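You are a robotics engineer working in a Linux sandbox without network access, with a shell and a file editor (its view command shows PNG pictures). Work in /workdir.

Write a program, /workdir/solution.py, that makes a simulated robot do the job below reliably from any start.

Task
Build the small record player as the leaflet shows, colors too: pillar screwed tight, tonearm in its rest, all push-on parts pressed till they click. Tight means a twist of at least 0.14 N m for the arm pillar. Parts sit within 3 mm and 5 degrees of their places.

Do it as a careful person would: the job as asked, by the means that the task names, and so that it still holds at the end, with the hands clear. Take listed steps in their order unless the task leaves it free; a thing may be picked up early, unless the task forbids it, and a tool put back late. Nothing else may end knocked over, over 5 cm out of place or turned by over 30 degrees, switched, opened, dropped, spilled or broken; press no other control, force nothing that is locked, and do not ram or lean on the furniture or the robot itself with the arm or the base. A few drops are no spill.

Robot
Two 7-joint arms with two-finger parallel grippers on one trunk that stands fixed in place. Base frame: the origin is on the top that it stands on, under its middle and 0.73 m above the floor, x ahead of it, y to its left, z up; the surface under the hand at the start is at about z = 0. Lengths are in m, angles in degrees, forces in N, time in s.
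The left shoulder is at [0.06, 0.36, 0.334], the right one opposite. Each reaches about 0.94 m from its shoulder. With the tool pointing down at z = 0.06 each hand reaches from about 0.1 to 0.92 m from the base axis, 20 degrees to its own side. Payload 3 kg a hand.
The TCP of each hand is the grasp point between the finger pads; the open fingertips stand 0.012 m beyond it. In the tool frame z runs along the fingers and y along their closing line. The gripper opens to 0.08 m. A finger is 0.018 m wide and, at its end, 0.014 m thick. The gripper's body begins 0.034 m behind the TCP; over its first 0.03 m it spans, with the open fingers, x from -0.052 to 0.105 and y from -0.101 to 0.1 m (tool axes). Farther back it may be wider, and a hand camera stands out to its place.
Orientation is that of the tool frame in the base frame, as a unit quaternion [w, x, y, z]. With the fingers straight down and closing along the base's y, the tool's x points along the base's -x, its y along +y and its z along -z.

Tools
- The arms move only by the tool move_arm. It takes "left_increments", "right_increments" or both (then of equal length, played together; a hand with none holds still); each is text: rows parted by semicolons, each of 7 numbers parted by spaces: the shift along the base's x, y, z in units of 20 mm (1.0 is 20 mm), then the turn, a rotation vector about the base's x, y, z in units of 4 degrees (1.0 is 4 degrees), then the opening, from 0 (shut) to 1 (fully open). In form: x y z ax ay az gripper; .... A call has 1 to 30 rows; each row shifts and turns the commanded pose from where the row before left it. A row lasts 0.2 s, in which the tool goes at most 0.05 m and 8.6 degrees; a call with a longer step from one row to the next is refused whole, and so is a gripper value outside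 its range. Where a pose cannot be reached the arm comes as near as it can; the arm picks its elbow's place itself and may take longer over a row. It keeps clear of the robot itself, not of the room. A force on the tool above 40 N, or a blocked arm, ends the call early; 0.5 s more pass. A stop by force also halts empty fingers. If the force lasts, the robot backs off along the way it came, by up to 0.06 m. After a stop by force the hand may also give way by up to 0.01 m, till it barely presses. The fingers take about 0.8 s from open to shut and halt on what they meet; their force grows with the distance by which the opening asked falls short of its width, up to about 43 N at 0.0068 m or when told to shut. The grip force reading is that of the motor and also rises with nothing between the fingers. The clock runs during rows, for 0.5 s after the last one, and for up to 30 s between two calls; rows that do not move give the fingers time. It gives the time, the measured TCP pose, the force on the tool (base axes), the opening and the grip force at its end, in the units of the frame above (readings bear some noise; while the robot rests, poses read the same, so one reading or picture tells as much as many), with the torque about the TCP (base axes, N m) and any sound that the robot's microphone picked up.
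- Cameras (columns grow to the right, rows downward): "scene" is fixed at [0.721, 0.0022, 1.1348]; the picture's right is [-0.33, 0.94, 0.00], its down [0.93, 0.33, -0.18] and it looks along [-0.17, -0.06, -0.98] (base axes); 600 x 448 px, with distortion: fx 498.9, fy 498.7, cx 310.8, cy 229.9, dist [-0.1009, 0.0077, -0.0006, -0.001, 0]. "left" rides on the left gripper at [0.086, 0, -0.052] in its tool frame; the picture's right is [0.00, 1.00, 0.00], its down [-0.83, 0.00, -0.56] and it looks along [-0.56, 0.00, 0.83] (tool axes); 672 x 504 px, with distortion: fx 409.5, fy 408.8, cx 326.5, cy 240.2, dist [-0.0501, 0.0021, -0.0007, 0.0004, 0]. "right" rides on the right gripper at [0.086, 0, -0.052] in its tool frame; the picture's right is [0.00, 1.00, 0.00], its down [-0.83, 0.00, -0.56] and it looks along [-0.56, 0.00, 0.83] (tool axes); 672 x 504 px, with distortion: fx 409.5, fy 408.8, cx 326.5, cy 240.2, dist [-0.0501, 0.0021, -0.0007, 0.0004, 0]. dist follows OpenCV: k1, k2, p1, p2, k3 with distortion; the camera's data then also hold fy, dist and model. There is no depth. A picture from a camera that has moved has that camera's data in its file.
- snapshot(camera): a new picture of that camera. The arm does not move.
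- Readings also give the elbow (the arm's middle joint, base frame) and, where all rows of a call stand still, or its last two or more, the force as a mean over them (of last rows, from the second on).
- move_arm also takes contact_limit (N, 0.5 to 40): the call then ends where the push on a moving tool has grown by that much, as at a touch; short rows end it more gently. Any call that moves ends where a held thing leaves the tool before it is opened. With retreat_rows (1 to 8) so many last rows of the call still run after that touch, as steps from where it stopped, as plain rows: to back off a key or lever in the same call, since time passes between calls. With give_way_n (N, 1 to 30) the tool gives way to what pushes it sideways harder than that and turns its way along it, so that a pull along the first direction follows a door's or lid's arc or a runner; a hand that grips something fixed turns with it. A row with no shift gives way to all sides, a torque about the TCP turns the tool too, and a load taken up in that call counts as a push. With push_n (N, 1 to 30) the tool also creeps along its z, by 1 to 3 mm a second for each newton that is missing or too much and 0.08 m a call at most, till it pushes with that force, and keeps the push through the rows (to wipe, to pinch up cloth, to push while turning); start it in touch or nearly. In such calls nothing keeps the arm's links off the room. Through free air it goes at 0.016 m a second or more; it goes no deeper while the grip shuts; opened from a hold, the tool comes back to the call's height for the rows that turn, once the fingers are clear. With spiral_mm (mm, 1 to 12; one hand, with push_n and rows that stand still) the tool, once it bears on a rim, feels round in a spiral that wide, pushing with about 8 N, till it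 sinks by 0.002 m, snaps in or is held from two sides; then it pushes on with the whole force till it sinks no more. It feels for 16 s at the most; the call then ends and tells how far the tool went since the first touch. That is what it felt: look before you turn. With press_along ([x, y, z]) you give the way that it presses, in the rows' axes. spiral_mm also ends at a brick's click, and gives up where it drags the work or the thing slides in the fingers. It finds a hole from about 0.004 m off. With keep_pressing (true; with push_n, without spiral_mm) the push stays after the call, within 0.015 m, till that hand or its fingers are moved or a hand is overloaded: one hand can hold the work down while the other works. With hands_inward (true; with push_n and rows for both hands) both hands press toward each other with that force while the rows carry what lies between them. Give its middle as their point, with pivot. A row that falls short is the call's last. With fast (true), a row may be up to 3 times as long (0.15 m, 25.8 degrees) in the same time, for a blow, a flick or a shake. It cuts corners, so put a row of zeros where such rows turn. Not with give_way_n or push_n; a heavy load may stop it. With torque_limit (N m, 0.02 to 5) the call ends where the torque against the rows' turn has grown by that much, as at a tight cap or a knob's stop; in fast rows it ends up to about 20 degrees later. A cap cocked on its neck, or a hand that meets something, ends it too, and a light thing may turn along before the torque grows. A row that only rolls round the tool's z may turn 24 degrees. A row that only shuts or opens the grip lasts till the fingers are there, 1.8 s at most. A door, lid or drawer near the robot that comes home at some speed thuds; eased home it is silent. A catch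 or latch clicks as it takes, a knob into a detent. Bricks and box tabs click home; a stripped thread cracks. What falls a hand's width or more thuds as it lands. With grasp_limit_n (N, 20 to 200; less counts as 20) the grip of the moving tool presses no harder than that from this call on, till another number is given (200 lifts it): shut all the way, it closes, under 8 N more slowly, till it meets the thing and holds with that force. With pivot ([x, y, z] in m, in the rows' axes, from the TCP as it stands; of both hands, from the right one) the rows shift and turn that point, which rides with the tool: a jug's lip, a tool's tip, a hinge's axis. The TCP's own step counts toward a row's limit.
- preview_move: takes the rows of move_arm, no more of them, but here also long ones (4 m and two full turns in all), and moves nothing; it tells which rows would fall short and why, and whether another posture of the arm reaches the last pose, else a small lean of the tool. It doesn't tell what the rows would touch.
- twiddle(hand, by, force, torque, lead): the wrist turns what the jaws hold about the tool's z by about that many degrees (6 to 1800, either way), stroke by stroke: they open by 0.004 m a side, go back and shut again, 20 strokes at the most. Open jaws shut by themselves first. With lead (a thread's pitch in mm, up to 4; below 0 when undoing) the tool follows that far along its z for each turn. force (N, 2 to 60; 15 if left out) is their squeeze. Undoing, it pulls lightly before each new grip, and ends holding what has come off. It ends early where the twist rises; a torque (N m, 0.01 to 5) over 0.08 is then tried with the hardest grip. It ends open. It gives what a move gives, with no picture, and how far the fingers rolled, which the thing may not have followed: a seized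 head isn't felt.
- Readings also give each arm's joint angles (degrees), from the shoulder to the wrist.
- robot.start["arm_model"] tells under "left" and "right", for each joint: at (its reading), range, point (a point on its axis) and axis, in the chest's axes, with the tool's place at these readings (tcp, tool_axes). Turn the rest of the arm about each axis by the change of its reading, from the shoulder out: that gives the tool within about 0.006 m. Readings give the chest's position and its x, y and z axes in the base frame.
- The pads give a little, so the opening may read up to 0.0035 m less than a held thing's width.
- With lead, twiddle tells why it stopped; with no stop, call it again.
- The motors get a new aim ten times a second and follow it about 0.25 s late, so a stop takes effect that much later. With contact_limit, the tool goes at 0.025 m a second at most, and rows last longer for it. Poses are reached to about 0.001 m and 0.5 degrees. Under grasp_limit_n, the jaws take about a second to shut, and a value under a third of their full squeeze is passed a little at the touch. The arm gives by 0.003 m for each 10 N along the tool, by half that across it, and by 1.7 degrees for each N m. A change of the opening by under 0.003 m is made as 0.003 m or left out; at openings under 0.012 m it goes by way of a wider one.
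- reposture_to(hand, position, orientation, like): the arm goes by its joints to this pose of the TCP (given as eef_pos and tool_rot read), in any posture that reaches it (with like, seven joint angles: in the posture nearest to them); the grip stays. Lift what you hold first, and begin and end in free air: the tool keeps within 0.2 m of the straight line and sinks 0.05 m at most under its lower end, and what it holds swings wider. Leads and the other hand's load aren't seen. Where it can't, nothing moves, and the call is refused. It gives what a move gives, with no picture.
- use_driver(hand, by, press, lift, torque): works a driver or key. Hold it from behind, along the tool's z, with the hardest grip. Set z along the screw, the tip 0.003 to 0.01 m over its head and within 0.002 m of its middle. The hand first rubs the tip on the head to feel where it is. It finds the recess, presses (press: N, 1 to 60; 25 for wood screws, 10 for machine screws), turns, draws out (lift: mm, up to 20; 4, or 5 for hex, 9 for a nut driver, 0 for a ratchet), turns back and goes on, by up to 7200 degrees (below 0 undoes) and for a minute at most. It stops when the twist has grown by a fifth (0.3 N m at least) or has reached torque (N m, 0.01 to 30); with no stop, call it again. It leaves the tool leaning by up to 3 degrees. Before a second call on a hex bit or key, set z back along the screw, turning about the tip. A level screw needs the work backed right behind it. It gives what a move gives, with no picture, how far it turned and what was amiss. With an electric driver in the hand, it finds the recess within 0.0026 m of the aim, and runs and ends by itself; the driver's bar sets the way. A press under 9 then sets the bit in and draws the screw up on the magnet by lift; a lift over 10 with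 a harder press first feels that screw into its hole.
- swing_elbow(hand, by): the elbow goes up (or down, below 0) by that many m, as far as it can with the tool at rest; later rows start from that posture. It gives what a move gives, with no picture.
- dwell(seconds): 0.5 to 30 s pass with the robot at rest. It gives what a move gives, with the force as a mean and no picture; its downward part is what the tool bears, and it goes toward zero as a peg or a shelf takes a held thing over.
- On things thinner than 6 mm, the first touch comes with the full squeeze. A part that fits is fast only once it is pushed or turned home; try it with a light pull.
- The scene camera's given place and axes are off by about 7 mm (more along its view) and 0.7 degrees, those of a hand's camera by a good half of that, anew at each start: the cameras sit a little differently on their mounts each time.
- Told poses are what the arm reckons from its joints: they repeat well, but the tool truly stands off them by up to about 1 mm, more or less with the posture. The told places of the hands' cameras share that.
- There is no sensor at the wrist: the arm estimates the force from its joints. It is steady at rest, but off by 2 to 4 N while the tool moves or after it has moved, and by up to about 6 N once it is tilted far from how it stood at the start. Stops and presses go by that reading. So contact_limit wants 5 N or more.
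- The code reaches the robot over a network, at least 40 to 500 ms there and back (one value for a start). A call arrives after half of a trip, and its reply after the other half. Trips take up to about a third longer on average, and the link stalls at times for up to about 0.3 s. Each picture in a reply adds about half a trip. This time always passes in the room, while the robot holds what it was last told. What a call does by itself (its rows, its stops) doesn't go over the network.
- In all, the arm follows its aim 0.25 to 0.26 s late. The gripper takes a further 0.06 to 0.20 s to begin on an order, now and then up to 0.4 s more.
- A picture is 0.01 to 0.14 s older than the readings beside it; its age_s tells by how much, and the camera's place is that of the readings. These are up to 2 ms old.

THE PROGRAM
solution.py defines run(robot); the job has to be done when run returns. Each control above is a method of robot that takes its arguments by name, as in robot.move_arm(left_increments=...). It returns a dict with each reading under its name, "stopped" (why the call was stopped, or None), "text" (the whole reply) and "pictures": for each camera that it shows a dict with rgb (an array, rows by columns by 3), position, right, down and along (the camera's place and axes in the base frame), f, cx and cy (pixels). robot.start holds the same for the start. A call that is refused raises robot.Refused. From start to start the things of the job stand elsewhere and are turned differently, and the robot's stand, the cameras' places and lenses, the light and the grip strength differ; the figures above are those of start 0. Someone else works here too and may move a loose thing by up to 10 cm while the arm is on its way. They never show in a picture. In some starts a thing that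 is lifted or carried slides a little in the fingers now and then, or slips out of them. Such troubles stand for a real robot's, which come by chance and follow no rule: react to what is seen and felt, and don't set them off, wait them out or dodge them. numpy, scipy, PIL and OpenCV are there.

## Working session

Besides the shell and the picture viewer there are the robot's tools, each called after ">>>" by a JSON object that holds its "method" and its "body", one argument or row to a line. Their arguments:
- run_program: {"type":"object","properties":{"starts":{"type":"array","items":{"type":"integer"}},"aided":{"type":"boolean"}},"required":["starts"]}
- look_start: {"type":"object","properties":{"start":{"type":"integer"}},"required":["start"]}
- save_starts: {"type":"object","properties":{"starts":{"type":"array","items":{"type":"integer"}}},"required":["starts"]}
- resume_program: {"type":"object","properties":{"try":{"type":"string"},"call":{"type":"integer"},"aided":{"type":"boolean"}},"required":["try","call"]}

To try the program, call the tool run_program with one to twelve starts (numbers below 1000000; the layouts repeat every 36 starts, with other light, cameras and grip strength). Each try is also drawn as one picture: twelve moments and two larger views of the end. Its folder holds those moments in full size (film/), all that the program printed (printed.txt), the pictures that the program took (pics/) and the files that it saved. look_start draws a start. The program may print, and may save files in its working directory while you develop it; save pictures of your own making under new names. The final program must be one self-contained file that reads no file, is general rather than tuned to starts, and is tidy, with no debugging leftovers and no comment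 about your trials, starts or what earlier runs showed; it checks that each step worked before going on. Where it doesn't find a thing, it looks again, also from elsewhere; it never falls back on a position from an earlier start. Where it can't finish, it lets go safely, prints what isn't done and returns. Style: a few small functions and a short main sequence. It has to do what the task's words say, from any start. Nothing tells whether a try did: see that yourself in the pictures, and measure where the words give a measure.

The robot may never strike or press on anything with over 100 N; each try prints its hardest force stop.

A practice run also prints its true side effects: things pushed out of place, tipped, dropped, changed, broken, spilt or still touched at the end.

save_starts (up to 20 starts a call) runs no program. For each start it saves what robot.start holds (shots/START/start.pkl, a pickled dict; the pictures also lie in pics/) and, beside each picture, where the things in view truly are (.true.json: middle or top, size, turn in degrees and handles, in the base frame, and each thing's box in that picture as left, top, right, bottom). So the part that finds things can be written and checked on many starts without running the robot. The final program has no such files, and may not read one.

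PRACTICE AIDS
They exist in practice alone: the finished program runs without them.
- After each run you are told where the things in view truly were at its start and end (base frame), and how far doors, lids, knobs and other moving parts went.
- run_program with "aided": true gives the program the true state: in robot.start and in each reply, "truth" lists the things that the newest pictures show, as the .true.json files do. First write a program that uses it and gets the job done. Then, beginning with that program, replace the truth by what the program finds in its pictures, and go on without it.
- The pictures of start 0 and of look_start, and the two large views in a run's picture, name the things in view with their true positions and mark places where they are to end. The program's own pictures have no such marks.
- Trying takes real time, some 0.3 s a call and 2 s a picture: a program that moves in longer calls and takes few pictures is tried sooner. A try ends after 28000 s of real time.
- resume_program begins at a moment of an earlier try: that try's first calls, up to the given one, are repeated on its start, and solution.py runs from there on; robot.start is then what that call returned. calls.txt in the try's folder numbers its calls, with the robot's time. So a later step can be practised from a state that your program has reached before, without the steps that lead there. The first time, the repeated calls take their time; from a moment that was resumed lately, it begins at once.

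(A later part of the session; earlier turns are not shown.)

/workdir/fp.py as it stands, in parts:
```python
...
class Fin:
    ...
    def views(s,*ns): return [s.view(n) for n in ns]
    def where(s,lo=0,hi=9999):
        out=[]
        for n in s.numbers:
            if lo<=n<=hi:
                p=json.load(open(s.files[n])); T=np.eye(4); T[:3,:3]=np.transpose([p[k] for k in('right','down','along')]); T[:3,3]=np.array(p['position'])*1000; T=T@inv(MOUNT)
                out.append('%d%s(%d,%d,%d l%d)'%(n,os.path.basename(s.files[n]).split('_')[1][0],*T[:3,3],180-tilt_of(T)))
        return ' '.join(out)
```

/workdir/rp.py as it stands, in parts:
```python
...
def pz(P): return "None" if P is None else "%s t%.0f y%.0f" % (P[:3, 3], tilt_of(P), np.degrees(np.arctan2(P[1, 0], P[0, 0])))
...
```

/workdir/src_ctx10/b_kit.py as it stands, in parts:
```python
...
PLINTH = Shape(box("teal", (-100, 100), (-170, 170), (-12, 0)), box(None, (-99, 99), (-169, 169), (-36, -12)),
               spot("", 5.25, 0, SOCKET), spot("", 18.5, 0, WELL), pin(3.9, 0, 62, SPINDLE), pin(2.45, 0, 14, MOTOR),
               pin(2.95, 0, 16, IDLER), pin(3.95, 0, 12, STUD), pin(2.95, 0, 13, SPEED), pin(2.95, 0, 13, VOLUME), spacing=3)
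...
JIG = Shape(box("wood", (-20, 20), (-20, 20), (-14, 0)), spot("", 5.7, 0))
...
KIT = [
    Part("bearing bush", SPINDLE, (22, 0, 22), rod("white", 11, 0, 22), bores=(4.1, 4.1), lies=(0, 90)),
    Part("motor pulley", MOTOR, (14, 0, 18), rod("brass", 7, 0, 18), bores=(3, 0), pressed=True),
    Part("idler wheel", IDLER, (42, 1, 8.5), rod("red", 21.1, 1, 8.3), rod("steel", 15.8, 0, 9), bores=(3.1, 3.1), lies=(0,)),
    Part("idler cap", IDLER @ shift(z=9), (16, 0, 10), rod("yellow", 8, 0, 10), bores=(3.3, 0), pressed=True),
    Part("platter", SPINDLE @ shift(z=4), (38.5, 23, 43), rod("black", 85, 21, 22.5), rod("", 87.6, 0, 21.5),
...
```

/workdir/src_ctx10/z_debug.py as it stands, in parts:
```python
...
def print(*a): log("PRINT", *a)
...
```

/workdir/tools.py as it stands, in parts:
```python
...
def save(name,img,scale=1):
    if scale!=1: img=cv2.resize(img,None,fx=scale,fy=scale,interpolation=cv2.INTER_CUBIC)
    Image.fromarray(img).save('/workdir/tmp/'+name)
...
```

>>> {"method": "run_program", "body": {
  "starts": [304,306,308,310,312,314,316,318,320,322]
}}

```text
start 304: the program ran to its end; ended at 2524 s after 1068 calls; force stops 1, the hardest at 849 N; side effects: none; picture: runs/025_start304/film.png
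truly, at the start (base frame, m): idler wheel middle [0.693, -0.275, 0.014], turned 179.0 degrees; bearing bush middle [0.663, -0.442, 0.02], turned -98.0 degrees; player platter middle [0.436, -0.437, 0.031], turned -92.0 degrees; record weight middle [0.568, -0.377, 0.018], turned -5.0 degrees; kit tonearm middle [0.459, 0.173, 0.02], turned 82.0 degrees; counterweight middle [0.673, 0.199, 0.016], turned -51.0 degrees; speaker unit middle [0.506, 0.309, 0.019], turned 164.0 degrees; idler cap middle [0.663, -0.496, 0.014], turned 132.0 degrees; arm pillar middle [0.698, 0.114, 0.023], turned 116.0 degrees; arm rest middle [0.562, 0.292, 0.017], turned 118.0 degrees; pivot cap middle [0.709, 0.268, 0.016], turned -149.0 degrees; speaker grille middle [0.543, 0.386, 0.009], turned -6.0 degrees; ribbed knob middle [0.572, 0.117, 0.019], turned -109.0 degrees; ribbed knob middle [0.706, -0.082, 0.019], turned 132.0 degrees; player plinth middle [0.516, -0.1, 0.058], turned 90.0 degrees; brown project board middle [0.531, -0.1, 0.012], turned 90.0 degrees
truly, at the end (base frame, m): player platter middle [0.516, -0.161, 0.07], turned -91.0 degrees; record weight middle [0.515, -0.161, 0.101], turned -3.0 degrees; kit tonearm middle [0.462, 0.182, 0.02], turned 81.0 degrees; counterweight middle [0.677, 0.207, 0.016], turned -51.0 degrees; speaker unit middle [0.514, 0.327, 0.018], turned 169.0 degrees; arm pillar middle [0.707, 0.122, 0.023], turned 114.0 degrees; arm rest middle [0.391, 0.241, 0.039], turned -31.0 degrees; pivot cap middle [0.715, 0.276, 0.016], turned -150.0 degrees; speaker grille middle [0.543, 0.386, 0.009], turned -6.0 degrees; ribbed knob middle [0.575, 0.122, 0.019], turned -110.0 degrees; ribbed knob middle [0.708, -0.078, 0.019], turned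 132.0 degrees; address label middle [0.41, -0.61, 0.077], turned 90.0 degrees; label feeder middle [0.384, -0.61, 0.04], turned 90.0 degrees; player plinth middle [0.517, -0.089, 0.058], turned 89.0 degrees; red shorts middle [0.346, 0.479, 0.034], its own corners (two of the hem, then the upper outer ends) [[0.392, 0.469, 0.001], [0.383, 0.598, 0.001], [0.279, 0.597, 0.005], [0.253, 0.449, 0.002]], the middle of its top edge [0.326, 0.555, 0.001], 18% lying open; brown project board middle [0.532, -0.089, 0.012], turned 89.0 degrees
Trying again: the arm rest is not where it was
Trying again: the arm rest is not to be seen
Trying again: the arm rest is not where it was
Trying again: the arm rest is not where it was
Trying again: the arm rest is not to be seen
Trying again: the arm rest is not to be seen
Trying again: the arm rest is not to be seen
Trying again: the arm rest is not to be seen
Trying again: the arm rest is not to be seen
Trying again: the arm rest is not to be seen
Trying again: the arm rest is not to be seen
Trying again: the arm rest is not where it was
Trying again: the arm rest is not to be seen
Trying again: the arm rest is not to be seen
Trying again: the arm rest is not to be seen
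Trying again: the arm rest is not to be seen
Trying again: the arm rest is not to be seen
Trying again: the arm rest is not to be seen
Trying again: the arm rest is not to be seen
Stopped: the arm rest could not be built in
Not done: arm rest, arm pillar, tonearm, counterweight, pivot cap, speaker, orange knob, white knob, grille

start 306: the program ran to its end; ended at 1860 s after 908 calls; force stops 0; side effects: none; picture: runs/025_start306/film.png
truly, at the start (base frame, m): idler wheel middle [0.707, -0.098, 0.014], turned -63.0 degrees; bearing bush middle [0.568, -0.24, 0.02], turned 93.0 degrees; player platter middle [0.439, -0.297, 0.031], turned 90.0 degrees; record weight middle [0.581, -0.338, 0.018], turned 23.0 degrees; kit tonearm middle [0.492, 0.271, 0.02], turned -176.0 degrees; counterweight middle [0.428, 0.409, 0.009], turned 179.0 degrees; speaker unit middle [0.652, 0.353, 0.022], turned 173.0 degrees; motor pulley middle [0.726, -0.393, 0.007], turned 4.0 degrees; idler cap middle [0.38, -0.104, 0.014], turned -26.0 degrees; arm pillar middle [0.37, 0.14, 0.023], turned -156.0 degrees; arm rest middle [0.551, 0.399, 0.017], turned 20.0 degrees; pivot cap middle [0.709, 0.38, 0.016], turned -2.0 degrees; speaker grille middle [0.334, 0.293, 0.015], turned -135.0 degrees; ribbed knob middle [0.652, 0.169, 0.019], turned -66.0 degrees; ribbed knob middle [0.693, 0.23, 0.019], turned 134.0 degrees; player plinth middle [0.516, 0.0, 0.058], turned 90.0 degrees
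truly, at the end (base frame, m): player platter middle [0.516, -0.072, 0.07], turned 88.0 degrees; record weight middle [0.516, -0.072, 0.101], turned 19.0 degrees; kit tonearm middle [0.503, 0.056, 0.085], turned 91.0 degrees; counterweight middle [0.428, 0.055, 0.088], turned 89.0 degrees; arm pillar middle [0.46, 0.056, 0.073], turned 15.0 degrees; arm rest middle [0.535, 0.056, 0.061], turned 91.0 degrees; pivot cap middle [0.46, 0.056, 0.098], turned 4.0 degrees; speaker grille middle [0.475, 0.125, 0.054], turned -79.0 degrees; ribbed knob middle [0.57, 0.097, 0.055], turned 11.0 degrees; ribbed knob middle [0.57, 0.143, 0.055], turned 129.0 degrees; address label middle [0.41, -0.51, 0.077], turned 90.0 degrees; red shorts middle [0.346, 0.579, 0.034], its own corners (two of the hem, then the upper outer ends) [[0.392, 0.569, 0.001], [0.383, 0.698, 0.001], [0.279, 0.697, 0.005], [0.253, 0.549, 0.002]], the middle of its top edge [0.326, 0.655, 0.001], 18% lying open; label feeder middle [0.384, -0.51, 0.04], turned 90.0 degrees; carton leaflet middle [0.191, -0.83, 0.135], turned 90.0 degrees; small brown carton back top flap middle [0.451, -0.74, 0.013], turned to 0.0 degrees (shut 90.0, open 0.0); treat box middle [0.552, -0.555, 0.018], turned 93.0 degrees
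truly, parts that move: small brown carton back top flap turns from 90 (shut) to 0 (open) degrees: 0 at the start, 0 to 0 on the way, 0 at the end
Trying again: the bearing bush has moved
Trying again: the bearing bush is not where it was
Trying again: the arm rest is not where it was
Trying again: the arm rest is not to be seen

start 308: the program ran to its end; ended at 1336 s after 721 calls; force stops 0; side effects: none; picture: runs/025_start308/film.png
truly, at the start (base frame, m): idler wheel middle [0.702, -0.223, 0.014], turned -163.0 degrees; bearing bush middle [0.673, -0.064, 0.02], turned 58.0 degrees; player platter middle [0.439, -0.297, 0.031], turned 90.0 degrees; record weight middle [0.571, -0.361, 0.018], turned 108.0 degrees; kit tonearm middle [0.447, 0.222, 0.02], turned 90.0 degrees; counterweight middle [0.501, 0.368, 0.016], turned 164.0 degrees; speaker unit middle [0.605, 0.349, 0.022], turned 180.0 degrees; motor pulley middle [0.627, -0.197, 0.016], turned -30.0 degrees; idler cap middle [0.629, -0.373, 0.014], turned -37.0 degrees; arm pillar middle [0.692, 0.099, 0.023], turned 27.0 degrees; arm rest middle [0.697, 0.323, 0.017], turned -90.0 degrees; pivot cap middle [0.711, 0.366, 0.016], turned -31.0 degrees; speaker grille middle [0.583, 0.464, 0.009], turned 92.0 degrees; ribbed knob middle [0.645, 0.222, 0.019], turned 169.0 degrees; ribbed knob middle [0.669, -0.013, 0.019], turned 123.0 degrees; pate can middle [0.655, -0.465, 0.017], turned 90.0 degrees
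truly, at the end (base frame, m): player platter middle [0.515, -0.072, 0.07], turned 92.0 degrees; record weight middle [0.515, -0.071, 0.101], turned 120.0 degrees; kit tonearm middle [0.503, 0.057, 0.085], turned 91.0 degrees; counterweight middle [0.428, 0.056, 0.088], turned 171.0 degrees; arm pillar middle [0.461, 0.056, 0.073], turned -15.0 degrees; arm rest middle [0.536, 0.056, 0.061], turned -88.0 degrees; pivot cap middle [0.461, 0.056, 0.098], turned -32.0 degrees; speaker grille middle [0.475, 0.125, 0.054], turned 86.0 degrees; ribbed knob middle [0.57, 0.098, 0.055], turned 174.0 degrees; ribbed knob middle [0.57, 0.144, 0.055], turned 162.0 degrees; address label middle [0.41, -0.51, 0.077], turned 90.0 degrees; red shorts middle [0.346, 0.579, 0.034], its own corners (two of the hem, then the upper outer ends) [[0.392, 0.569, 0.001], [0.383, 0.698, 0.001], [0.279, 0.697, 0.005], [0.253, 0.549, 0.002]], the middle of its top edge [0.326, 0.655, 0.001], 18% lying open; label feeder middle [0.384, -0.51, 0.04], turned 90.0 degrees; carton leaflet middle [0.191, -0.83, 0.135], turned 90.0 degrees; small brown carton right top flap middle [0.455, -0.71, 0.006], turned to -0.0 degrees (shut 90.0, open 0.0); small brown carton back top flap middle [0.451, -0.74, 0.013], turned to 0.0 degrees (shut 90.0, open 0.0)
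truly, parts that move: small brown carton right top flap turns from 90 (shut) to 0 (open) degrees: -0 at the start, -0 to -0 on the way, -0 at the end; small brown carton back top flap turns from 90 (shut) to 0 (open) degrees: 0 at the start, 0 to 0 on the way, 0 at the end

start 310: the program ran to its end; ended at 1678 s after 806 calls; force stops 0; side effects: none; picture: runs/025_start310/film.png
truly, at the start (base frame, m): idler wheel middle [0.657, -0.262, 0.014], turned 116.0 degrees; bearing bush middle [0.652, -0.091, 0.02], turned 54.0 degrees; player platter middle [0.439, -0.397, 0.031], turned 90.0 degrees; record weight middle [0.688, -0.187, 0.018], turned 84.0 degrees; kit tonearm middle [0.391, 0.113, 0.02], turned 178.0 degrees; counterweight middle [0.42, 0.287, 0.016], turned -42.0 degrees; speaker unit middle [0.504, 0.222, 0.022], turned 105.0 degrees; motor pulley middle [0.64, -0.164, 0.016], turned 174.0 degrees; idler cap middle [0.644, -0.047, 0.014], turned 30.0 degrees; arm pillar middle [0.707, 0.139, 0.023], turned 17.0 degrees; arm rest middle [0.623, 0.23, 0.017], turned 164.0 degrees; pivot cap middle [0.387, -0.032, 0.016], turned 140.0 degrees; speaker grille middle [0.338, 0.293, 0.014], turned 35.0 degrees; ribbed knob middle [0.645, 0.084, 0.019], turned 65.0 degrees; ribbed knob middle [0.589, 0.146, 0.019], turned -172.0 degrees; player plinth middle [0.516, -0.1, 0.058], turned 90.0 degrees
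truly, at the end (base frame, m): player platter middle [0.516, -0.172, 0.07], turned 84.0 degrees; record weight middle [0.516, -0.172, 0.101], turned 80.0 degrees; kit tonearm middle [0.504, -0.044, 0.085], turned 90.0 degrees; counterweight middle [0.429, -0.044, 0.088], turned -41.0 degrees; arm pillar middle [0.461, -0.044, 0.073], turned 112.0 degrees; arm rest middle [0.536, -0.044, 0.061], turned -90.0 degrees; pivot cap middle [0.461, -0.044, 0.098], turned 111.0 degrees; speaker grille middle [0.476, 0.025, 0.054], turned 34.0 degrees; ribbed knob middle [0.571, -0.003, 0.055], turned 66.0 degrees; ribbed knob middle [0.571, 0.043, 0.055], turned -180.0 degrees; address label middle [0.41, -0.61, 0.077], turned 90.0 degrees; label feeder middle [0.384, -0.61, 0.04], turned 90.0 degrees; red shorts middle [0.346, 0.479, 0.034], its own corners (two of the hem, then the upper outer ends) [[0.392, 0.469, 0.001], [0.383, 0.598, 0.001], [0.279, 0.597, 0.005], [0.253, 0.449, 0.002]], the middle of its top edge [0.326, 0.555, 0.001], 18% lying open; treat box middle [0.552, -0.655, 0.018], turned 93.0 degrees; toy fish middle [0.553, -0.565, 0.013], turned 175.0 degrees; small brown carton right top flap middle [0.455, -0.81, 0.006], turned to -0.0 degrees (shut 90.0, open 0.0)
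truly, parts that move: small brown carton right top flap turns from 90 (shut) to 0 (open) degrees: -0 at the start, -0 to -0 on the way, -0 at the end

start 312: the program ran to its end; ended at 1650 s after 719 calls; force stops 0; side effects: none; picture: runs/025_start312/film.png
truly, at the start (base frame, m): idler wheel middle [0.71, -0.093, 0.014], turned 99.0 degrees; bearing bush middle [0.755, -0.256, 0.02], turned -146.0 degrees; player platter middle [0.409, -0.289, 0.029], turned -93.0 degrees; record weight middle [0.736, -0.034, 0.018], turned -180.0 degrees; kit tonearm middle [0.497, 0.272, 0.02], turned 90.0 degrees; counterweight middle [0.635, 0.505, 0.007], turned 93.0 degrees; speaker unit middle [0.516, 0.498, 0.013], turned -143.0 degrees; motor pulley middle [0.605, -0.368, 0.009], turned -46.0 degrees; idler cap middle [0.605, -0.142, 0.014], turned -1.0 degrees; arm pillar middle [0.416, 0.165, 0.023], turned 33.0 degrees; arm rest middle [0.593, 0.421, 0.017], turned 20.0 degrees; pivot cap middle [0.739, 0.193, 0.016], turned 94.0 degrees; speaker grille middle [0.388, 0.441, 0.014], turned 102.0 degrees; ribbed knob middle [0.657, 0.286, 0.019], turned 42.0 degrees; ribbed knob middle [0.442, 0.324, 0.019], turned -102.0 degrees; red shorts middle [0.396, 0.629, 0.034], its own corners (two of the hem, then the upper outer ends) [[0.442, 0.619, 0.001], [0.433, 0.748, 0.001], [0.329, 0.747, 0.005], [0.303, 0.599, 0.002]], the middle of its top edge [0.376, 0.705, 0.001], 18% lying open
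truly, at the end (base frame, m): player platter middle [0.566, -0.022, 0.07], turned -86.0 degrees; record weight middle [0.566, -0.022, 0.101], turned 174.0 degrees; kit tonearm middle [0.553, 0.106, 0.085], turned 91.0 degrees; counterweight middle [0.478, 0.105, 0.088], turned 92.0 degrees; arm pillar middle [0.51, 0.106, 0.073], turned 163.0 degrees; arm rest middle [0.585, 0.106, 0.061], turned -90.0 degrees; pivot cap middle [0.51, 0.106, 0.098], turned 98.0 degrees; speaker grille middle [0.525, 0.175, 0.054], turned 80.0 degrees; ribbed knob middle [0.62, 0.147, 0.055], turned 44.0 degrees; ribbed knob middle [0.62, 0.193, 0.055], turned -101.0 degrees; carton leaflet middle [0.241, -0.78, 0.135], turned 90.0 degrees; red shorts middle [0.396, 0.629, 0.034], its own corners (two of the hem, then the upper outer ends) [[0.442, 0.619, 0.001], [0.433, 0.748, 0.001], [0.329, 0.747, 0.005], [0.303, 0.599, 0.002]], the middle of its top edge [0.376, 0.705, 0.001], 18% lying open; address label middle [0.46, -0.46, 0.077], turned 90.0 degrees; label feeder middle [0.434, -0.46, 0.04], turned 90.0 degrees; small brown carton back top flap middle [0.501, -0.69, 0.013], turned to 0.0 degrees (shut 90.0, open 0.0); small brown carton right top flap middle [0.505, -0.66, 0.006], turned to -0.0 degrees (shut 90.0, open 0.0)
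truly, parts that move: small brown carton back top flap turns from 90 (shut) to 0 (open) degrees: 0 at the start, 0 to 0 on the way, 0 at the end; small brown carton right top flap turns from 90 (shut) to 0 (open) degrees: -0 at the start, -0 to -0 on the way, -0 at the end
Trying again: the arm rest is not where it was

start 314: the program ran to its end; ended at 2507 s after 1045 calls; force stops 0; side effects: none; picture: runs/025_start314/film.png
truly, at the start (base frame, m): idler wheel middle [0.581, -0.358, 0.014], turned 121.0 degrees; bearing bush middle [0.626, -0.226, 0.02], turned 162.0 degrees; player platter middle [0.439, -0.297, 0.031], turned 90.0 degrees; record weight middle [0.697, -0.084, 0.018], turned -135.0 degrees; kit tonearm middle [0.447, 0.222, 0.02], turned 90.0 degrees; counterweight middle [0.668, 0.45, 0.007], turned 106.0 degrees; speaker unit middle [0.555, 0.479, 0.013], turned -24.0 degrees; motor pulley middle [0.641, -0.434, 0.009], turned 97.0 degrees; idler cap middle [0.698, -0.234, 0.014], turned 41.0 degrees; arm pillar middle [0.677, 0.084, 0.023], turned -89.0 degrees; arm rest middle [0.421, 0.289, 0.017], turned 147.0 degrees; pivot cap middle [0.659, 0.16, 0.016], turned 59.0 degrees; speaker grille middle [0.5, 0.368, 0.018], turned 158.0 degrees; ribbed knob middle [0.606, 0.202, 0.019], turned -162.0 degrees; ribbed knob middle [0.712, 0.184, 0.019], turned -157.0 degrees; player plinth middle [0.516, 0.0, 0.058], turned 90.0 degrees
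truly, at the end (base frame, m): player platter middle [0.516, -0.072, 0.07], turned 91.0 degrees; record weight middle [0.516, -0.072, 0.101], turned -143.0 degrees; kit tonearm middle [0.503, 0.056, 0.085], turned 91.0 degrees; counterweight middle [0.428, 0.055, 0.088], turned 131.0 degrees; arm pillar middle [0.461, 0.056, 0.073], turned -39.0 degrees; arm rest middle [0.536, 0.056, 0.061], turned -91.0 degrees; pivot cap middle [0.461, 0.056, 0.098], turned 57.0 degrees; speaker grille middle [0.476, 0.125, 0.054], turned 158.0 degrees; ribbed knob middle [0.571, 0.097, 0.055], turned -175.0 degrees; ribbed knob middle [0.571, 0.143, 0.055], turned -150.0 degrees; address label middle [0.41, -0.51, 0.077], turned 90.0 degrees; red shorts middle [0.346, 0.579, 0.034], its own corners (two of the hem, then the upper outer ends) [[0.392, 0.569, 0.001], [0.383, 0.698, 0.001], [0.279, 0.697, 0.005], [0.253, 0.549, 0.002]], the middle of its top edge [0.326, 0.655, 0.001], 18% lying open; label feeder middle [0.384, -0.51, 0.04], turned 90.0 degrees; carton leaflet middle [0.191, -0.83, 0.135], turned 90.0 degrees; small brown carton back top flap middle [0.451, -0.74, 0.013], turned to 0.0 degrees (shut 90.0, open 0.0); treat box middle [0.552, -0.555, 0.018], turned 93.0 degrees
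truly, parts that move: small brown carton back top flap turns from 90 (shut) to 0 (open) degrees: 0 at the start, 0 to 0 on the way, 0 at the end
Trying again: the motor pulley is not where it was
Trying again: the motor pulley is not where it was
Trying again: the motor pulley is not where it was
Trying again: the motor pulley is not where it was
Trying again: the motor pulley is not where it was
Trying again: the motor pulley is not where it was

start 316: the program ran to its end; ended at 1413 s after 751 calls; force stops 0; side effects: none; picture: runs/025_start316/film.png
truly, at the start (base frame, m): idler wheel middle [0.582, -0.168, 0.014], turned 72.0 degrees; bearing bush middle [0.646, -0.346, 0.02], turned -140.0 degrees; player platter middle [0.412, -0.278, 0.031], turned 98.0 degrees; record weight middle [0.692, -0.239, 0.018], turned 116.0 degrees; kit tonearm middle [0.45, 0.278, 0.02], turned 76.0 degrees; counterweight middle [0.651, 0.499, 0.007], turned 107.0 degrees; speaker unit middle [0.69, 0.394, 0.022], turned 12.0 degrees; motor pulley middle [0.692, -0.348, 0.016], turned 37.0 degrees; idler cap middle [0.599, -0.285, 0.014], turned 40.0 degrees; arm pillar middle [0.659, 0.046, 0.023], turned -96.0 degrees; arm rest middle [0.479, 0.37, 0.017], turned 59.0 degrees; pivot cap middle [0.634, 0.314, 0.016], turned 149.0 degrees; speaker grille middle [0.47, 0.453, 0.018], turned 97.0 degrees; ribbed knob middle [0.651, 0.223, 0.019], turned 2.0 degrees; ribbed knob middle [0.678, 0.27, 0.019], turned -116.0 degrees; player plinth middle [0.516, 0.05, 0.058], turned 90.0 degrees
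truly, at the end (base frame, m): player platter middle [0.515, -0.021, 0.07], turned 141.0 degrees; record weight middle [0.515, -0.021, 0.101], turned 116.0 degrees; kit tonearm middle [0.504, 0.107, 0.085], turned 90.0 degrees; counterweight middle [0.429, 0.106, 0.088], turned 147.0 degrees; arm pillar middle [0.46, 0.107, 0.073], turned -40.0 degrees; arm rest middle [0.535, 0.107, 0.061], turned -90.0 degrees; pivot cap middle [0.46, 0.107, 0.098], turned 148.0 degrees; speaker grille middle [0.475, 0.176, 0.054], turned 157.0 degrees; ribbed knob middle [0.57, 0.148, 0.055], turned 74.0 degrees; ribbed knob middle [0.57, 0.194, 0.055], turned -116.0 degrees; red shorts middle [0.346, 0.629, 0.034], its own corners (two of the hem, then the upper outer ends) [[0.392, 0.619, 0.001], [0.383, 0.748, 0.001], [0.279, 0.747, 0.005], [0.253, 0.599, 0.002]], the middle of its top edge [0.326, 0.705, 0.001], 18% lying open; address label middle [0.41, -0.46, 0.077], turned 90.0 degrees; carton leaflet middle [0.191, -0.78, 0.135], turned 90.0 degrees; label feeder middle [0.384, -0.46, 0.04], turned 90.0 degrees; small brown carton back top flap middle [0.451, -0.69, 0.013], turned to 0.0 degrees (shut 90.0, open 0.0); small brown carton back wall middle [0.54, -0.69, 0.013], turned to 178.0 degrees (shut 90.0, open 0.0)
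truly, parts that move: small brown carton back top flap turns from 90 (shut) to 0 (open) degrees: 0 at the start, 0 to 0 on the way, 0 at the end; small brown carton back wall turns from 90 (shut) to 0 (open) degrees: 178 at the start, 178 to 178 on the way, 178 at the end
Trying again: the right arm did not get where it was sent: stopped in row 4 (right hand): the held thing left the tool; the commanded pose is now the measured one

start 318: the program ran to its end; ended at 1595 s after 785 calls; force stops 0; side effects: none; picture: runs/025_start318/film.png
truly, at the start (base frame, m): idler wheel middle [0.613, -0.383, 0.014], turned 157.0 degrees; bearing bush middle [0.672, -0.033, 0.02], turned -72.0 degrees; player platter middle [0.439, -0.297, 0.031], turned 90.0 degrees; record weight middle [0.656, -0.285, 0.018], turned -80.0 degrees; kit tonearm middle [0.447, 0.222, 0.02], turned 90.0 degrees; counterweight middle [0.474, 0.314, 0.016], turned -133.0 degrees; speaker unit middle [0.583, 0.397, 0.022], turned -170.0 degrees; motor pulley middle [0.66, -0.139, 0.016], turned -123.0 degrees; idler cap middle [0.711, -0.19, 0.014], turned -67.0 degrees; arm pillar middle [0.414, 0.274, 0.023], turned -27.0 degrees; arm rest middle [0.642, 0.421, 0.009], turned 7.0 degrees; pivot cap middle [0.662, 0.11, 0.016], turned -131.0 degrees; speaker grille middle [0.505, 0.373, 0.018], turned 91.0 degrees; ribbed knob middle [0.577, 0.211, 0.019], turned -136.0 degrees; ribbed knob middle [0.375, 0.164, 0.019], turned -127.0 degrees; player plinth middle [0.516, 0.0, 0.058], turned 90.0 degrees
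truly, at the end (base frame, m): player platter middle [0.516, -0.072, 0.07], turned 97.0 degrees; record weight middle [0.516, -0.072, 0.101], turned -74.0 degrees; kit tonearm middle [0.504, 0.056, 0.085], turned 91.0 degrees; counterweight middle [0.428, 0.055, 0.088], turned -149.0 degrees; arm pillar middle [0.461, 0.056, 0.073], turned 35.0 degrees; arm rest middle [0.536, 0.056, 0.061], turned 92.0 degrees; pivot cap middle [0.461, 0.056, 0.098], turned -135.0 degrees; speaker grille middle [0.476, 0.125, 0.054], turned 92.0 degrees; ribbed knob middle [0.571, 0.097, 0.055], turned -135.0 degrees; ribbed knob middle [0.571, 0.143, 0.055], turned -72.0 degrees; address label middle [0.41, -0.51, 0.077], turned 90.0 degrees; red shorts middle [0.346, 0.579, 0.034], its own corners (two of the hem, then the upper outer ends) [[0.392, 0.569, 0.001], [0.383, 0.698, 0.001], [0.279, 0.697, 0.005], [0.253, 0.549, 0.002]], the middle of its top edge [0.326, 0.655, 0.001], 18% lying open; label feeder middle [0.384, -0.51, 0.04], turned 90.0 degrees; carton leaflet middle [0.191, -0.83, 0.135], turned 90.0 degrees; small brown carton back top flap middle [0.451, -0.74, 0.013], turned to 0.0 degrees (shut 90.0, open 0.0); treat box middle [0.552, -0.555, 0.018], turned 93.0 degrees
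truly, parts that move: small brown carton back top flap turns from 90 (shut) to 0 (open) degrees: 0 at the start, 0 to 0 on the way, 0 at the end

start 320: the program ran to its end; ended at 1697 s after 768 calls; force stops 0; side effects: none; picture: runs/025_start320/film.png
truly, at the start (base frame, m): idler wheel middle [0.661, -0.353, 0.014], turned -45.0 degrees; bearing bush middle [0.638, -0.425, 0.02], turned -155.0 degrees; player platter middle [0.439, -0.397, 0.031], turned 90.0 degrees; record weight middle [0.656, -0.26, 0.018], turned 102.0 degrees; kit tonearm middle [0.711, -0.023, 0.02], turned -5.0 degrees; counterweight middle [0.606, 0.248, 0.016], turned -139.0 degrees; speaker unit middle [0.442, 0.24, 0.022], turned -97.0 degrees; motor pulley middle [0.553, -0.346, 0.016], turned 177.0 degrees; idler cap middle [0.579, -0.43, 0.014], turned 17.0 degrees; arm pillar middle [0.548, 0.186, 0.023], turned 94.0 degrees; arm rest middle [0.394, 0.32, 0.009], turned -40.0 degrees; pivot cap middle [0.358, 0.183, 0.016], turned 125.0 degrees; speaker grille middle [0.545, 0.342, 0.009], turned 163.0 degrees; ribbed knob middle [0.597, 0.105, 0.019], turned -99.0 degrees; ribbed knob middle [0.426, 0.186, 0.019], turned -93.0 degrees; player plinth middle [0.516, -0.1, 0.058], turned 90.0 degrees
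truly, at the end (base frame, m): player platter middle [0.516, -0.171, 0.07], turned 83.0 degrees; record weight middle [0.516, -0.171, 0.101], turned 95.0 degrees; kit tonearm middle [0.504, -0.043, 0.085], turned 91.0 degrees; counterweight middle [0.428, -0.044, 0.088], turned -141.0 degrees; arm pillar middle [0.461, -0.044, 0.073], turned 7.0 degrees; arm rest middle [0.536, -0.044, 0.061], turned -90.0 degrees; pivot cap middle [0.461, -0.044, 0.098], turned 121.0 degrees; speaker grille middle [0.476, 0.025, 0.054], turned 164.0 degrees; ribbed knob middle [0.571, -0.003, 0.055], turned -134.0 degrees; ribbed knob middle [0.571, 0.043, 0.055], turned -102.0 degrees; address label middle [0.41, -0.61, 0.077], turned 90.0 degrees; label feeder middle [0.384, -0.61, 0.04], turned 90.0 degrees; red shorts middle [0.346, 0.479, 0.034], its own corners (two of the hem, then the upper outer ends) [[0.392, 0.469, 0.001], [0.383, 0.598, 0.001], [0.279, 0.597, 0.005], [0.253, 0.449, 0.002]], the middle of its top edge [0.326, 0.555, 0.001], 18% lying open; treat box middle [0.552, -0.655, 0.018], turned 93.0 degrees; toy fish middle [0.553, -0.565, 0.013], turned 175.0 degrees; small brown carton right top flap middle [0.455, -0.81, 0.006], turned to -0.0 degrees (shut 90.0, open 0.0)
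truly, parts that move: small brown carton right top flap turns from 90 (shut) to 0 (open) degrees: -0 at the start, -0 to -0 on the way, -0 at the end

start 322: the program ran to its end; ended at 1638 s after 762 calls; force stops 0; side effects: none; picture: runs/025_start322/film.png
truly, at the start (base frame, m): idler wheel middle [0.657, -0.263, 0.014], turned 165.0 degrees; bearing bush middle [0.593, -0.23, 0.02], turned -90.0 degrees; player platter middle [0.369, -0.433, 0.031], turned 92.0 degrees; record weight middle [0.583, -0.503, 0.018], turned 83.0 degrees; kit tonearm middle [0.397, 0.122, 0.02], turned 90.0 degrees; counterweight middle [0.559, 0.269, 0.016], turned -108.0 degrees; speaker unit middle [0.454, 0.277, 0.022], turned 106.0 degrees; motor pulley middle [0.655, -0.414, 0.016], turned 164.0 degrees; idler cap middle [0.526, -0.424, 0.014], turned -4.0 degrees; arm pillar middle [0.628, -0.062, 0.023], turned 174.0 degrees; arm rest middle [0.3, 0.242, 0.017], turned -84.0 degrees; pivot cap middle [0.639, 0.003, 0.016], turned -39.0 degrees; speaker grille middle [0.571, 0.357, 0.009], turned 117.0 degrees; ribbed knob middle [0.541, 0.12, 0.019], turned 90.0 degrees; ribbed knob middle [0.651, 0.26, 0.019], turned -82.0 degrees; player plinth middle [0.466, -0.1, 0.058], turned 90.0 degrees
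truly, at the end (base frame, m): player platter middle [0.466, -0.172, 0.07], turned 96.0 degrees; record weight middle [0.466, -0.172, 0.101], turned 84.0 degrees; kit tonearm middle [0.453, -0.044, 0.085], turned 91.0 degrees; counterweight middle [0.378, -0.045, 0.088], turned -107.0 degrees; arm pillar middle [0.411, -0.044, 0.073], turned -13.0 degrees; arm rest middle [0.486, -0.044, 0.061], turned -90.0 degrees; pivot cap middle [0.411, -0.044, 0.098], turned -44.0 degrees; speaker grille middle [0.426, 0.025, 0.054], turned 112.0 degrees; ribbed knob middle [0.521, -0.003, 0.055], turned 104.0 degrees; ribbed knob middle [0.521, 0.043, 0.055], turned -87.0 degrees; address label middle [0.36, -0.61, 0.077], turned 90.0 degrees; label feeder middle [0.334, -0.61, 0.04], turned 90.0 degrees; red shorts middle [0.296, 0.479, 0.034], its own corners (two of the hem, then the upper outer ends) [[0.342, 0.469, 0.001], [0.333, 0.598, 0.001], [0.229, 0.597, 0.005], [0.203, 0.449, 0.002]], the middle of its top edge [0.276, 0.555, 0.001], 18% lying open; treat box middle [0.502, -0.655, 0.018], turned 93.0 degrees; toy fish middle [0.503, -0.565, 0.013], turned 175.0 degrees; small brown carton right top flap middle [0.405, -0.81, 0.006], turned to -0.0 degrees (shut 90.0, open 0.0)
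truly, parts that move: small brown carton right top flap turns from 90 (shut) to 0 (open) degrees: -0 at the start, -0 to -0 on the way, -0 at the end
Trying again: the motor pulley is not where it was
```

```bash
cd /workdir
cat fp.py; ls runs/025_start304 | head; grep -n -i -E "limit|849" runs/025_start304/calls.txt | grep -v contact_limit | head; head -c 1500 runs/025_start304/calls.txt; ls runs/025_start304/pics | head -5;  ls runs/025_start304/pics | wc -l
```

```text
"""replay of runs without the debug layer, from their pics folder"""
from rp import *
import json,os
class Fin:
    def __init__(s,name):
        s.dir=glob.glob('/workdir/runs/%s*'%name)[0]; s.start=int(s.dir.split('start')[-1])
        r=Rob(); r.start=load(s.start%36); b=s.b=Bench(r)
        s.files={int(os.path.basename(f).split('_')[0]):f for f in glob.glob(s.dir+'/pics/*.json') if 'scene' not in f and '/000_' not in f}
        s.numbers=sorted(s.files); f='/workdir/tmp/fin_%s.pkl'%name
        for p in KIT: p.pose,p.built,p.sought=None,False,[]
        if not os.path.exists(f):
            V=s.views(*s.numbers[:18]); b.overview=lambda *a:V[:2]; b.tours=lambda c:V[2:]; b.first_survey(); del b.overview,b.tours
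            pickle.dump(([b.poses[k] for k in SH.values()],[(p.pose,p.fit) for p in KIT],b.clutter,[(a.lens.error,a.lens.cast) for a in b.arms]),open(f,'wb'))
        P,Q,b.clutter,L=pickle.load(open(f,'rb')); b.poses={k:dict(zip(SH.values(),P))[k] for k in (PLINTH,LEAFLET,BOARD,JIG)}
        for p,q in zip(KIT,Q): p.pose,p.fit=q
        for a,l in zip(b.arms,L): a.lens.error,a.lens.cast=l
    def built(s,name):
        for p in KIT[:KIT.index(K[name])]: p.built,p.pose=True,s.b.poses[PLINTH]@p.seat
    def view(s,n,opening=80):
        f=s.files[n]; p=json.load(open(f)); p['rgb']=cv2.imread(f[:-4]+'png')[...,::-1].copy()
        v=View(p,s.b.arms['right' in os.path.basename(f)].lens,opening); v.number=n; return v
    def views(s,*ns): return [s.view(n) for n in ns]
    def where(s,lo=0,hi=9999):
        out=[]
        for n in s.numbers:
            if lo<=n<=hi:
                p=json.load(open(s.files[n])); T=np.eye(4); T[:3,:3]=np.transpose([p[k] for k in('right','down','along')]); T[:3,3]=np.array(p['position'])*1000; T=T@inv(MOUNT)
                out.append('%d%s(%d,%d,%d l%d)'%(n,os.path.basename(s.files[n]).split('_')[1][0],*T[:3,3],180-tilt_of(T)))
        return ' '.join(out)
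calls.txt
film
film.png
pics
printed.txt
solution.py
849:849 1974.5 s snapshot
1 2.0 s reposture_to
2 3.9 s reposture_to
3 4.0 s snapshot
4 4.3 s snapshot
5 9.2 s reposture_to
6 11.9 s reposture_to
7 12.1 s snapshot
8 15.2 s reposture_to
9 15.4 s snapshot
10 18.5 s reposture_to
11 18.7 s snapshot
12 21.8 s reposture_to
13 21.9 s snapshot
14 24.1 s reposture_to
15 24.2 s snapshot
16 27.4 s reposture_to
17 27.5 s snapshot
18 30.7 s reposture_to
19 30.9 s snapshot
20 34.0 s reposture_to
21 34.1 s snapshot
22 38.4 s reposture_to
23 41.6 s reposture_to
24 44.2 s reposture_to
25 44.4 s snapshot
26 48.7 s reposture_to
27 48.9 s snapshot
28 51.6 s reposture_to
29 51.8 s snapshot
30 54.5 s reposture_to
31 54.7 s snapshot
32 61.7 s reposture_to
33 61.8 s snapshot
34 65.0 s reposture_to
35 65.2 s snapshot
36 68.4 s reposture_to
37 68.5 s snapshot
38 71.7 s reposture_to
39 71.8 s snapshot
40 105.9 s reposture_to
41 110.0 s reposture_to
42 110.2 s snapshot
43 113.3 s reposture_to
44 113.5 s snapshot
45 116.6 s reposture_to
46 116.8 s snapshot
47 119.9 s reposture_to
48 120.1 s snapshot
49 124.1 s move_arm
50 128.0 s reposture_to
51 129.1 s move_arm
52 129.3 s snapshot
53 132.3 s move_arm
54 133.6 s move_arm
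55 133.7 s snapshot
56 134.8 s move_arm
57 136.7 s reposture_to
58 137.9 s move_arm
59 138.0 s snapshot
60 139.3 s move_arm
61 145.8 s move_arm
62 147.1 s move_arm
63 148.6 s move_arm
64 150.0 s move_arm
65 153.5 s reposture_to
66 153.7 s snapshot
67 156.8 s reposture_to
68 156.9 s snapshot
69 160.0 s reposture_to
70 160.2 s snapshot
71 163.3 s reposture_to
72 16000_left.json
000_left.png
000_right.json
000_right.png
000_scene.json
898
```

View /workdir/runs/025_start304/film.png

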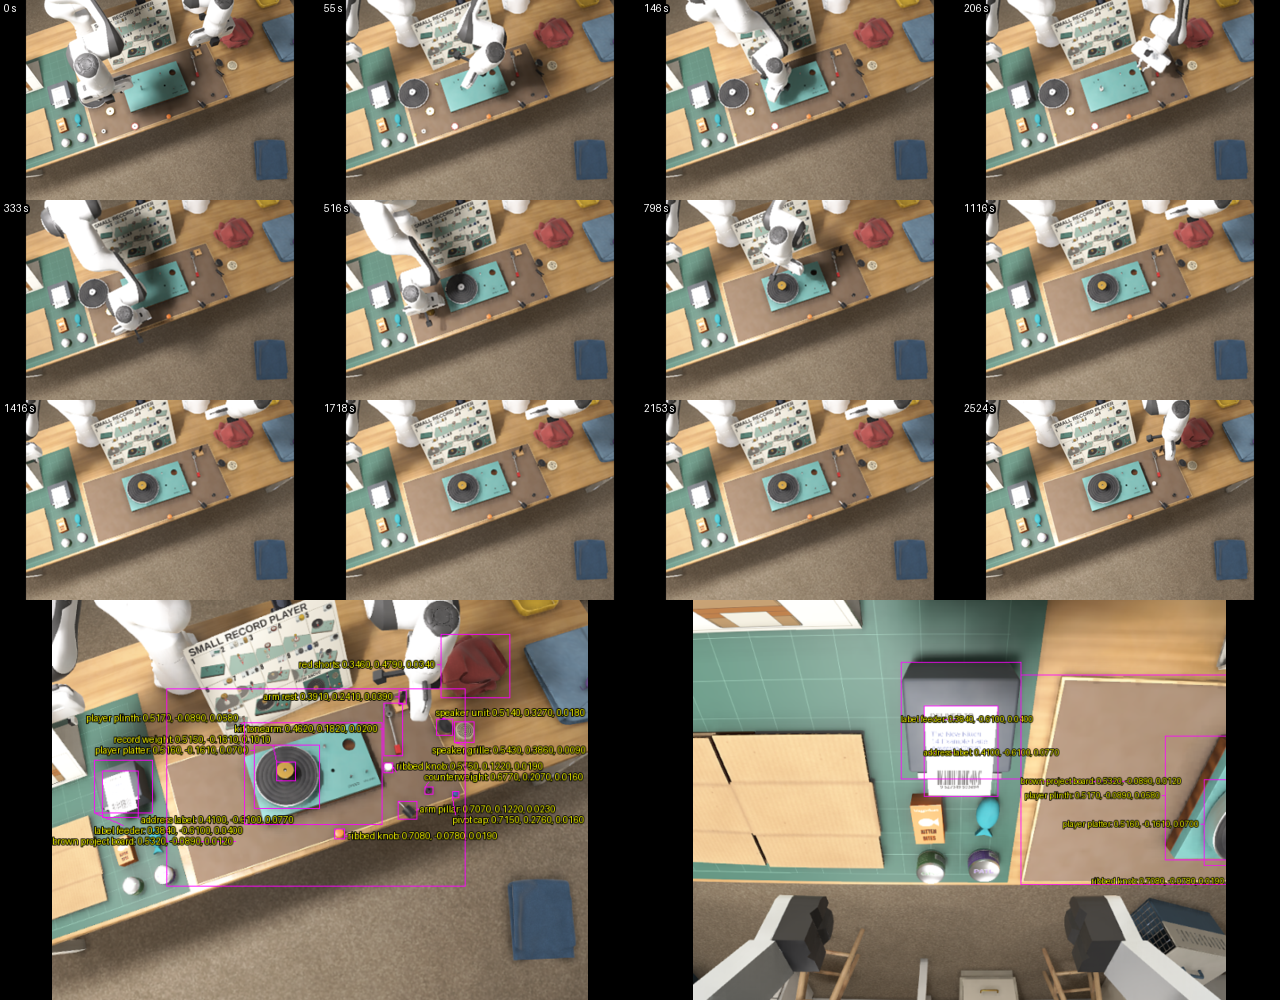

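```bash
cd /workdir && rm -f tmp/*.png; export OMP_NUM_THREADS=1 OPENBLAS_NUM_THREADS=1; cat > t_a.py <<'E'
from fp import *
r=Fin('025_start304'); b=r.b
print(r.where(0,420))
for p in KIT: print(p.name,pz(p.pose),'%.2f'%p.fit)
print(pz(b.poses[PLINTH]), pz(b.poses[JIG]))
E
python t_a.py; awk '$1>=255 && $1<=360 {printf "%s:%s%s ", $1, $2, substr($4,1,1)}' runs/025_start304/calls.txt; ls runs/025_start304/film
```

```text
3l(430,260,420 l29) 4r(429,-259,419 l30) 8r(518,-101,220 l0) 11r(517,-101,264 l21) 13r(517,-101,220 l0) 16r(518,-101,264 l22) 18r(517,-431,229 l0) 21r(517,-431,229 l0) 23r(517,-431,230 l0) 26r(517,-432,229 l0) 31l(517,-101,220 l0) 34l(518,-101,264 l21) 36l(518,-101,219 l0) 39l(518,-101,263 l21) 42l(518,228,230 l0) 44l(518,228,229 l0) 47l(518,228,229 l0) 49l(518,228,229 l0) 53r(661,-442,75 l0) 56r(661,-441,75 l0) 58r(661,-442,75 l0) 61r(661,-441,75 l0) 66r(661,-441,71 l0) 69r(662,-441,36 l0) 74r(515,-171,145 l0) 83r(515,-171,118 l0) 85r(515,-171,117 l0) 87r(514,-171,117 l0) 90r(515,-171,117 l0) 92r(421,-296,87 l0) 94r(421,-296,86 l0) 97r(422,-295,87 l0) 99r(422,-296,87 l0) 108l(426,-290,59 l5) 111l(425,-290,24 l6) 116l(511,57,75 l70) 125l(515,51,110 l0) 127l(516,51,110 l0) 129l(516,51,109 l0) 131l(515,51,110 l0) 139r(515,53,96 l0) 143r(514,54,61 l0) 147r(461,-199,88 l0) 157r(460,-199,107 l0) 159r(461,-199,147 l0) 162r(461,-200,107 l0) 164r(461,-199,147 l0) 176r(461,-200,109 l0) 178r(460,-199,148 l0) 181r(461,-199,108 l0) 183r(461,-200,149 l0) 185r(693,-274,62 l0) 187r(693,-275,62 l0) 189r(692,-274,62 l0) 191r(692,-274,62 l0) 196r(692,-275,58 l0) 199r(692,-274,23 l0) 203r(453,-171,88 l0) 211r(453,-172,98 l0) 213r(453,-171,138 l0) 216r(452,-172,99 l0) 218r(453,-171,139 l0) 221r(661,-495,64 l0) 224r(661,-495,124 l0) 226r(662,-495,65 l0) 229r(661,-495,124 l0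) 233r(661,-495,61 l0) 237r(662,-495,26 l0) 241r(453,-171,90 l0) 250r(453,-171,108 l0) 252r(453,-171,148 l0) 255r(452,-171,109 l0) 257r(453,-171,148 l0) 267r(453,-171,111 l0) 269r(453,-171,151 l0) 272r(453,-172,111 l0) 274r(454,-171,151 l0) 276r(435,-436,97 l0) 279r(434,-436,97 l0) 281r(434,-436,97 l0) 283r(434,-436,97 l0) 287r(434,-436,83 l0) 290r(434,-436,48 l0) 295r(514,-171,114 l0) 302r(515,-170,138 l0) 304r(515,-171,138 l0) 306r(515,-171,137 l0) 308r(515,-171,138 l0) 312r(566,-377,70 l0) 314r(566,-376,70 l0) 316r(567,-376,70 l0) 318r(566,-376,70 l0) 322r(566,-377,58 l0) 325r(566,-376,23 l0) 330r(515,-170,135 l0) 337r(515,-171,155 l0) 339r(515,-171,155 l0) 341r(515,-171,155 l0) 343r(515,-171,155 l0) 348l(563,292,69 l0) 350l(563,292,69 l0) 352l(562,292,69 l0) 354l(563,292,69 l0) 358l(571,296,60 l30) 362l(571,296,25 l29) 366l(392,211,72 l60) 375l(396,220,111 l0) 377l(396,220,111 l0) 379l(396,220,111 l0) 382l(396,221,111 l0) 385l(430,261,419 l29) 386r(429,-259,420 l29) 389r(498,-71,220 l0) 391r(497,-71,264 l22) 393r(498,-70,220 l0) 396r(498,-71,264 l21) 398r(497,-401,229 l0) 400r(498,-401,230 l0) 402r(498,-401,230 l0) 404r(498,-401,229 l0) 408l(498,-71,220 l0) 410l(498,-70,264 l21) 412l(498,-71,220 l0) 414l(499,-71,264 l21) 417l(499,258,230 l0) 419l(499,258,230 l0)
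bearing bush [ 662.17 -442.      8.72] t0 y0 1.42
motor pulley [ 418.42 -304.41   15.39] t90 y46 1.09
idler wheel [ 693.31 -274.95    8.45] t0 y1 1.47
idler cap [ 662.22 -495.78    9.44] t0 y135 1.17
platter [ 435.23 -436.89    8.63] t0 y1 1.60
record weight [ 567.3  -376.99    8.14] t0 y3 1.57
arm rest [537.87 278.66  16.82] t91 y123 1.01
arm pillar [723.34 126.31  21.85] t90 y-93 1.08
tonearm [416.   179.82   8.38] t0 y-8 1.28
counterweight [673.21 199.38   8.32] t0 y2 1.25
pivot cap [708.48 267.84   8.15] t0 y-1 1.28
speaker [506.23 303.08   6.91] t28 y94 1.32
orange knob [705.58 -81.85   8.73] t0 y3 1.31
white knob [572.06 116.97   8.39] t0 y1 1.39
grille [543.84 386.64  -0.45] t0 y1 1.26
[ 515.88 -100.04   44.83] t0 y-0 [397.14 219.04  22.58] t0 y-0
255:485.0m 256:486.8r 257:488.3m 258:488.5s 259:489.8m 260:492.9m 261:494.2m 262:495.6m 263:496.8m 264:500.0r 265:500.1s 266:503.3r 267:503.5s 268:506.6r 269:506.7s 270:509.9r 271:510.0s 272:513.5r 273:516.0m 274:516.1s 275:519.2r 276:519.4s 277:522.5r 278:522.7s 279:525.8r 280:526.0s 281:528.3m 282:532.7r 283:533.9m 284:534.0s 285:537.0m 286:538.8m 287:539.0s 288:540.5m 289:542.9r 290:544.8m 291:544.9s 292:546.2m 293:549.5m 294:550.7m 295:552.2m 296:553.4m 297:557.2r 298:557.4s 299:560.5r 300:560.7s 301:563.8r 302:564.0s 303:567.1r 304:567.3s 305:570.6r 306:573.1r 307:577.3r 308:577.4s 309:580.5r 310:580.7s 311:583.8r 312:584.0s 313:587.1r 314:587.3s 315:595.7m 316:602.4r 317:603.7m 318:603.8s 319:606.9m 320:608.0m 321:608.1s 322:609.9m 323:614.8r 324:616.0m 325:616.2s 326:617.5m 327:620.6m 328:622.0m 329:622.8m 330:624.2m 331:627.0r 332:629.7r 333:631.2m 334:631.4s 335:634.5r 336:634.7s 337:637.8r 338:638.0s 339:641.1r 340:641.3s 341:657.8r 342:660.5r 343:660.6s 344:660.9s 345:663.7r 346:666.4r 347:666.6s 348:669.7r 349:669.9s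 350:673.0r 351:673.2s 352:676.3r 353:676.5s 354:678.7r 355:678.9s 356:682.0r 357:682.1s 358:685.3r 359:685.4s 360:688.6r 00_0s.png
01_55s.png
02_146s.png
03_206s.png
04_333s.png
05_516s.png
06_798s.png
07_1116s.png
08_1416s.png
09_1718s.png
10_2153s.png
11_2524s.png
```

```bash
cd /workdir && export OMP_NUM_THREADS=1 OPENBLAS_NUM_THREADS=1; cat > t_a.py <<'E'
from fp import *
r=Fin('025_start304'); b=r.b
from PIL import Image
V=r.views(358,362,366,375,377,379)
for v in V: print(v.number, v.tool.round(2)[:3].tolist())
Image.fromarray(np.vstack([np.hstack([v.picture['rgb'] for v in V[:3]]),np.hstack([v.picture['rgb'] for v in V[3:]])])).save('tmp/a.png')
E
python t_a.py; ls runs/025_start304/pics | sed -n '/^35[0-9]/p;/^36[0-9]/p;/^37[0-9]/p' | grep png
```

```text
358 [[0.76, 0.47, -0.44, 571.17], [0.41, -0.88, -0.24, 296.72], [-0.5, -0.0, -0.87, 60.16]]
362 [[0.77, 0.47, -0.44, 571.55], [0.4, -0.88, -0.24, 296.73], [-0.5, 0.01, -0.87, 25.83]]
366 [[0.25, 0.87, 0.43, 392.06], [0.43, -0.5, 0.76, 211.23], [0.87, -0.0, -0.5, 72.29]]
375 [[0.93, -0.38, 0.01, 396.06], [-0.38, -0.93, -0.0, 220.89], [0.01, -0.0, -1.0, 111.52]]
377 [[0.38, 0.92, 0.0, 396.41], [0.92, -0.38, -0.0, 220.81], [0.0, 0.0, -1.0, 111.4]]
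379 [[-0.92, 0.38, 0.0, 396.71], [0.38, 0.92, -0.0, 220.84], [-0.0, -0.0, -1.0, 111.76]]
350_left.png
352_left.png
354_left.png
358_left.png
362_left.png
366_left.png
375_left.png
377_left.png
379_left.png
```

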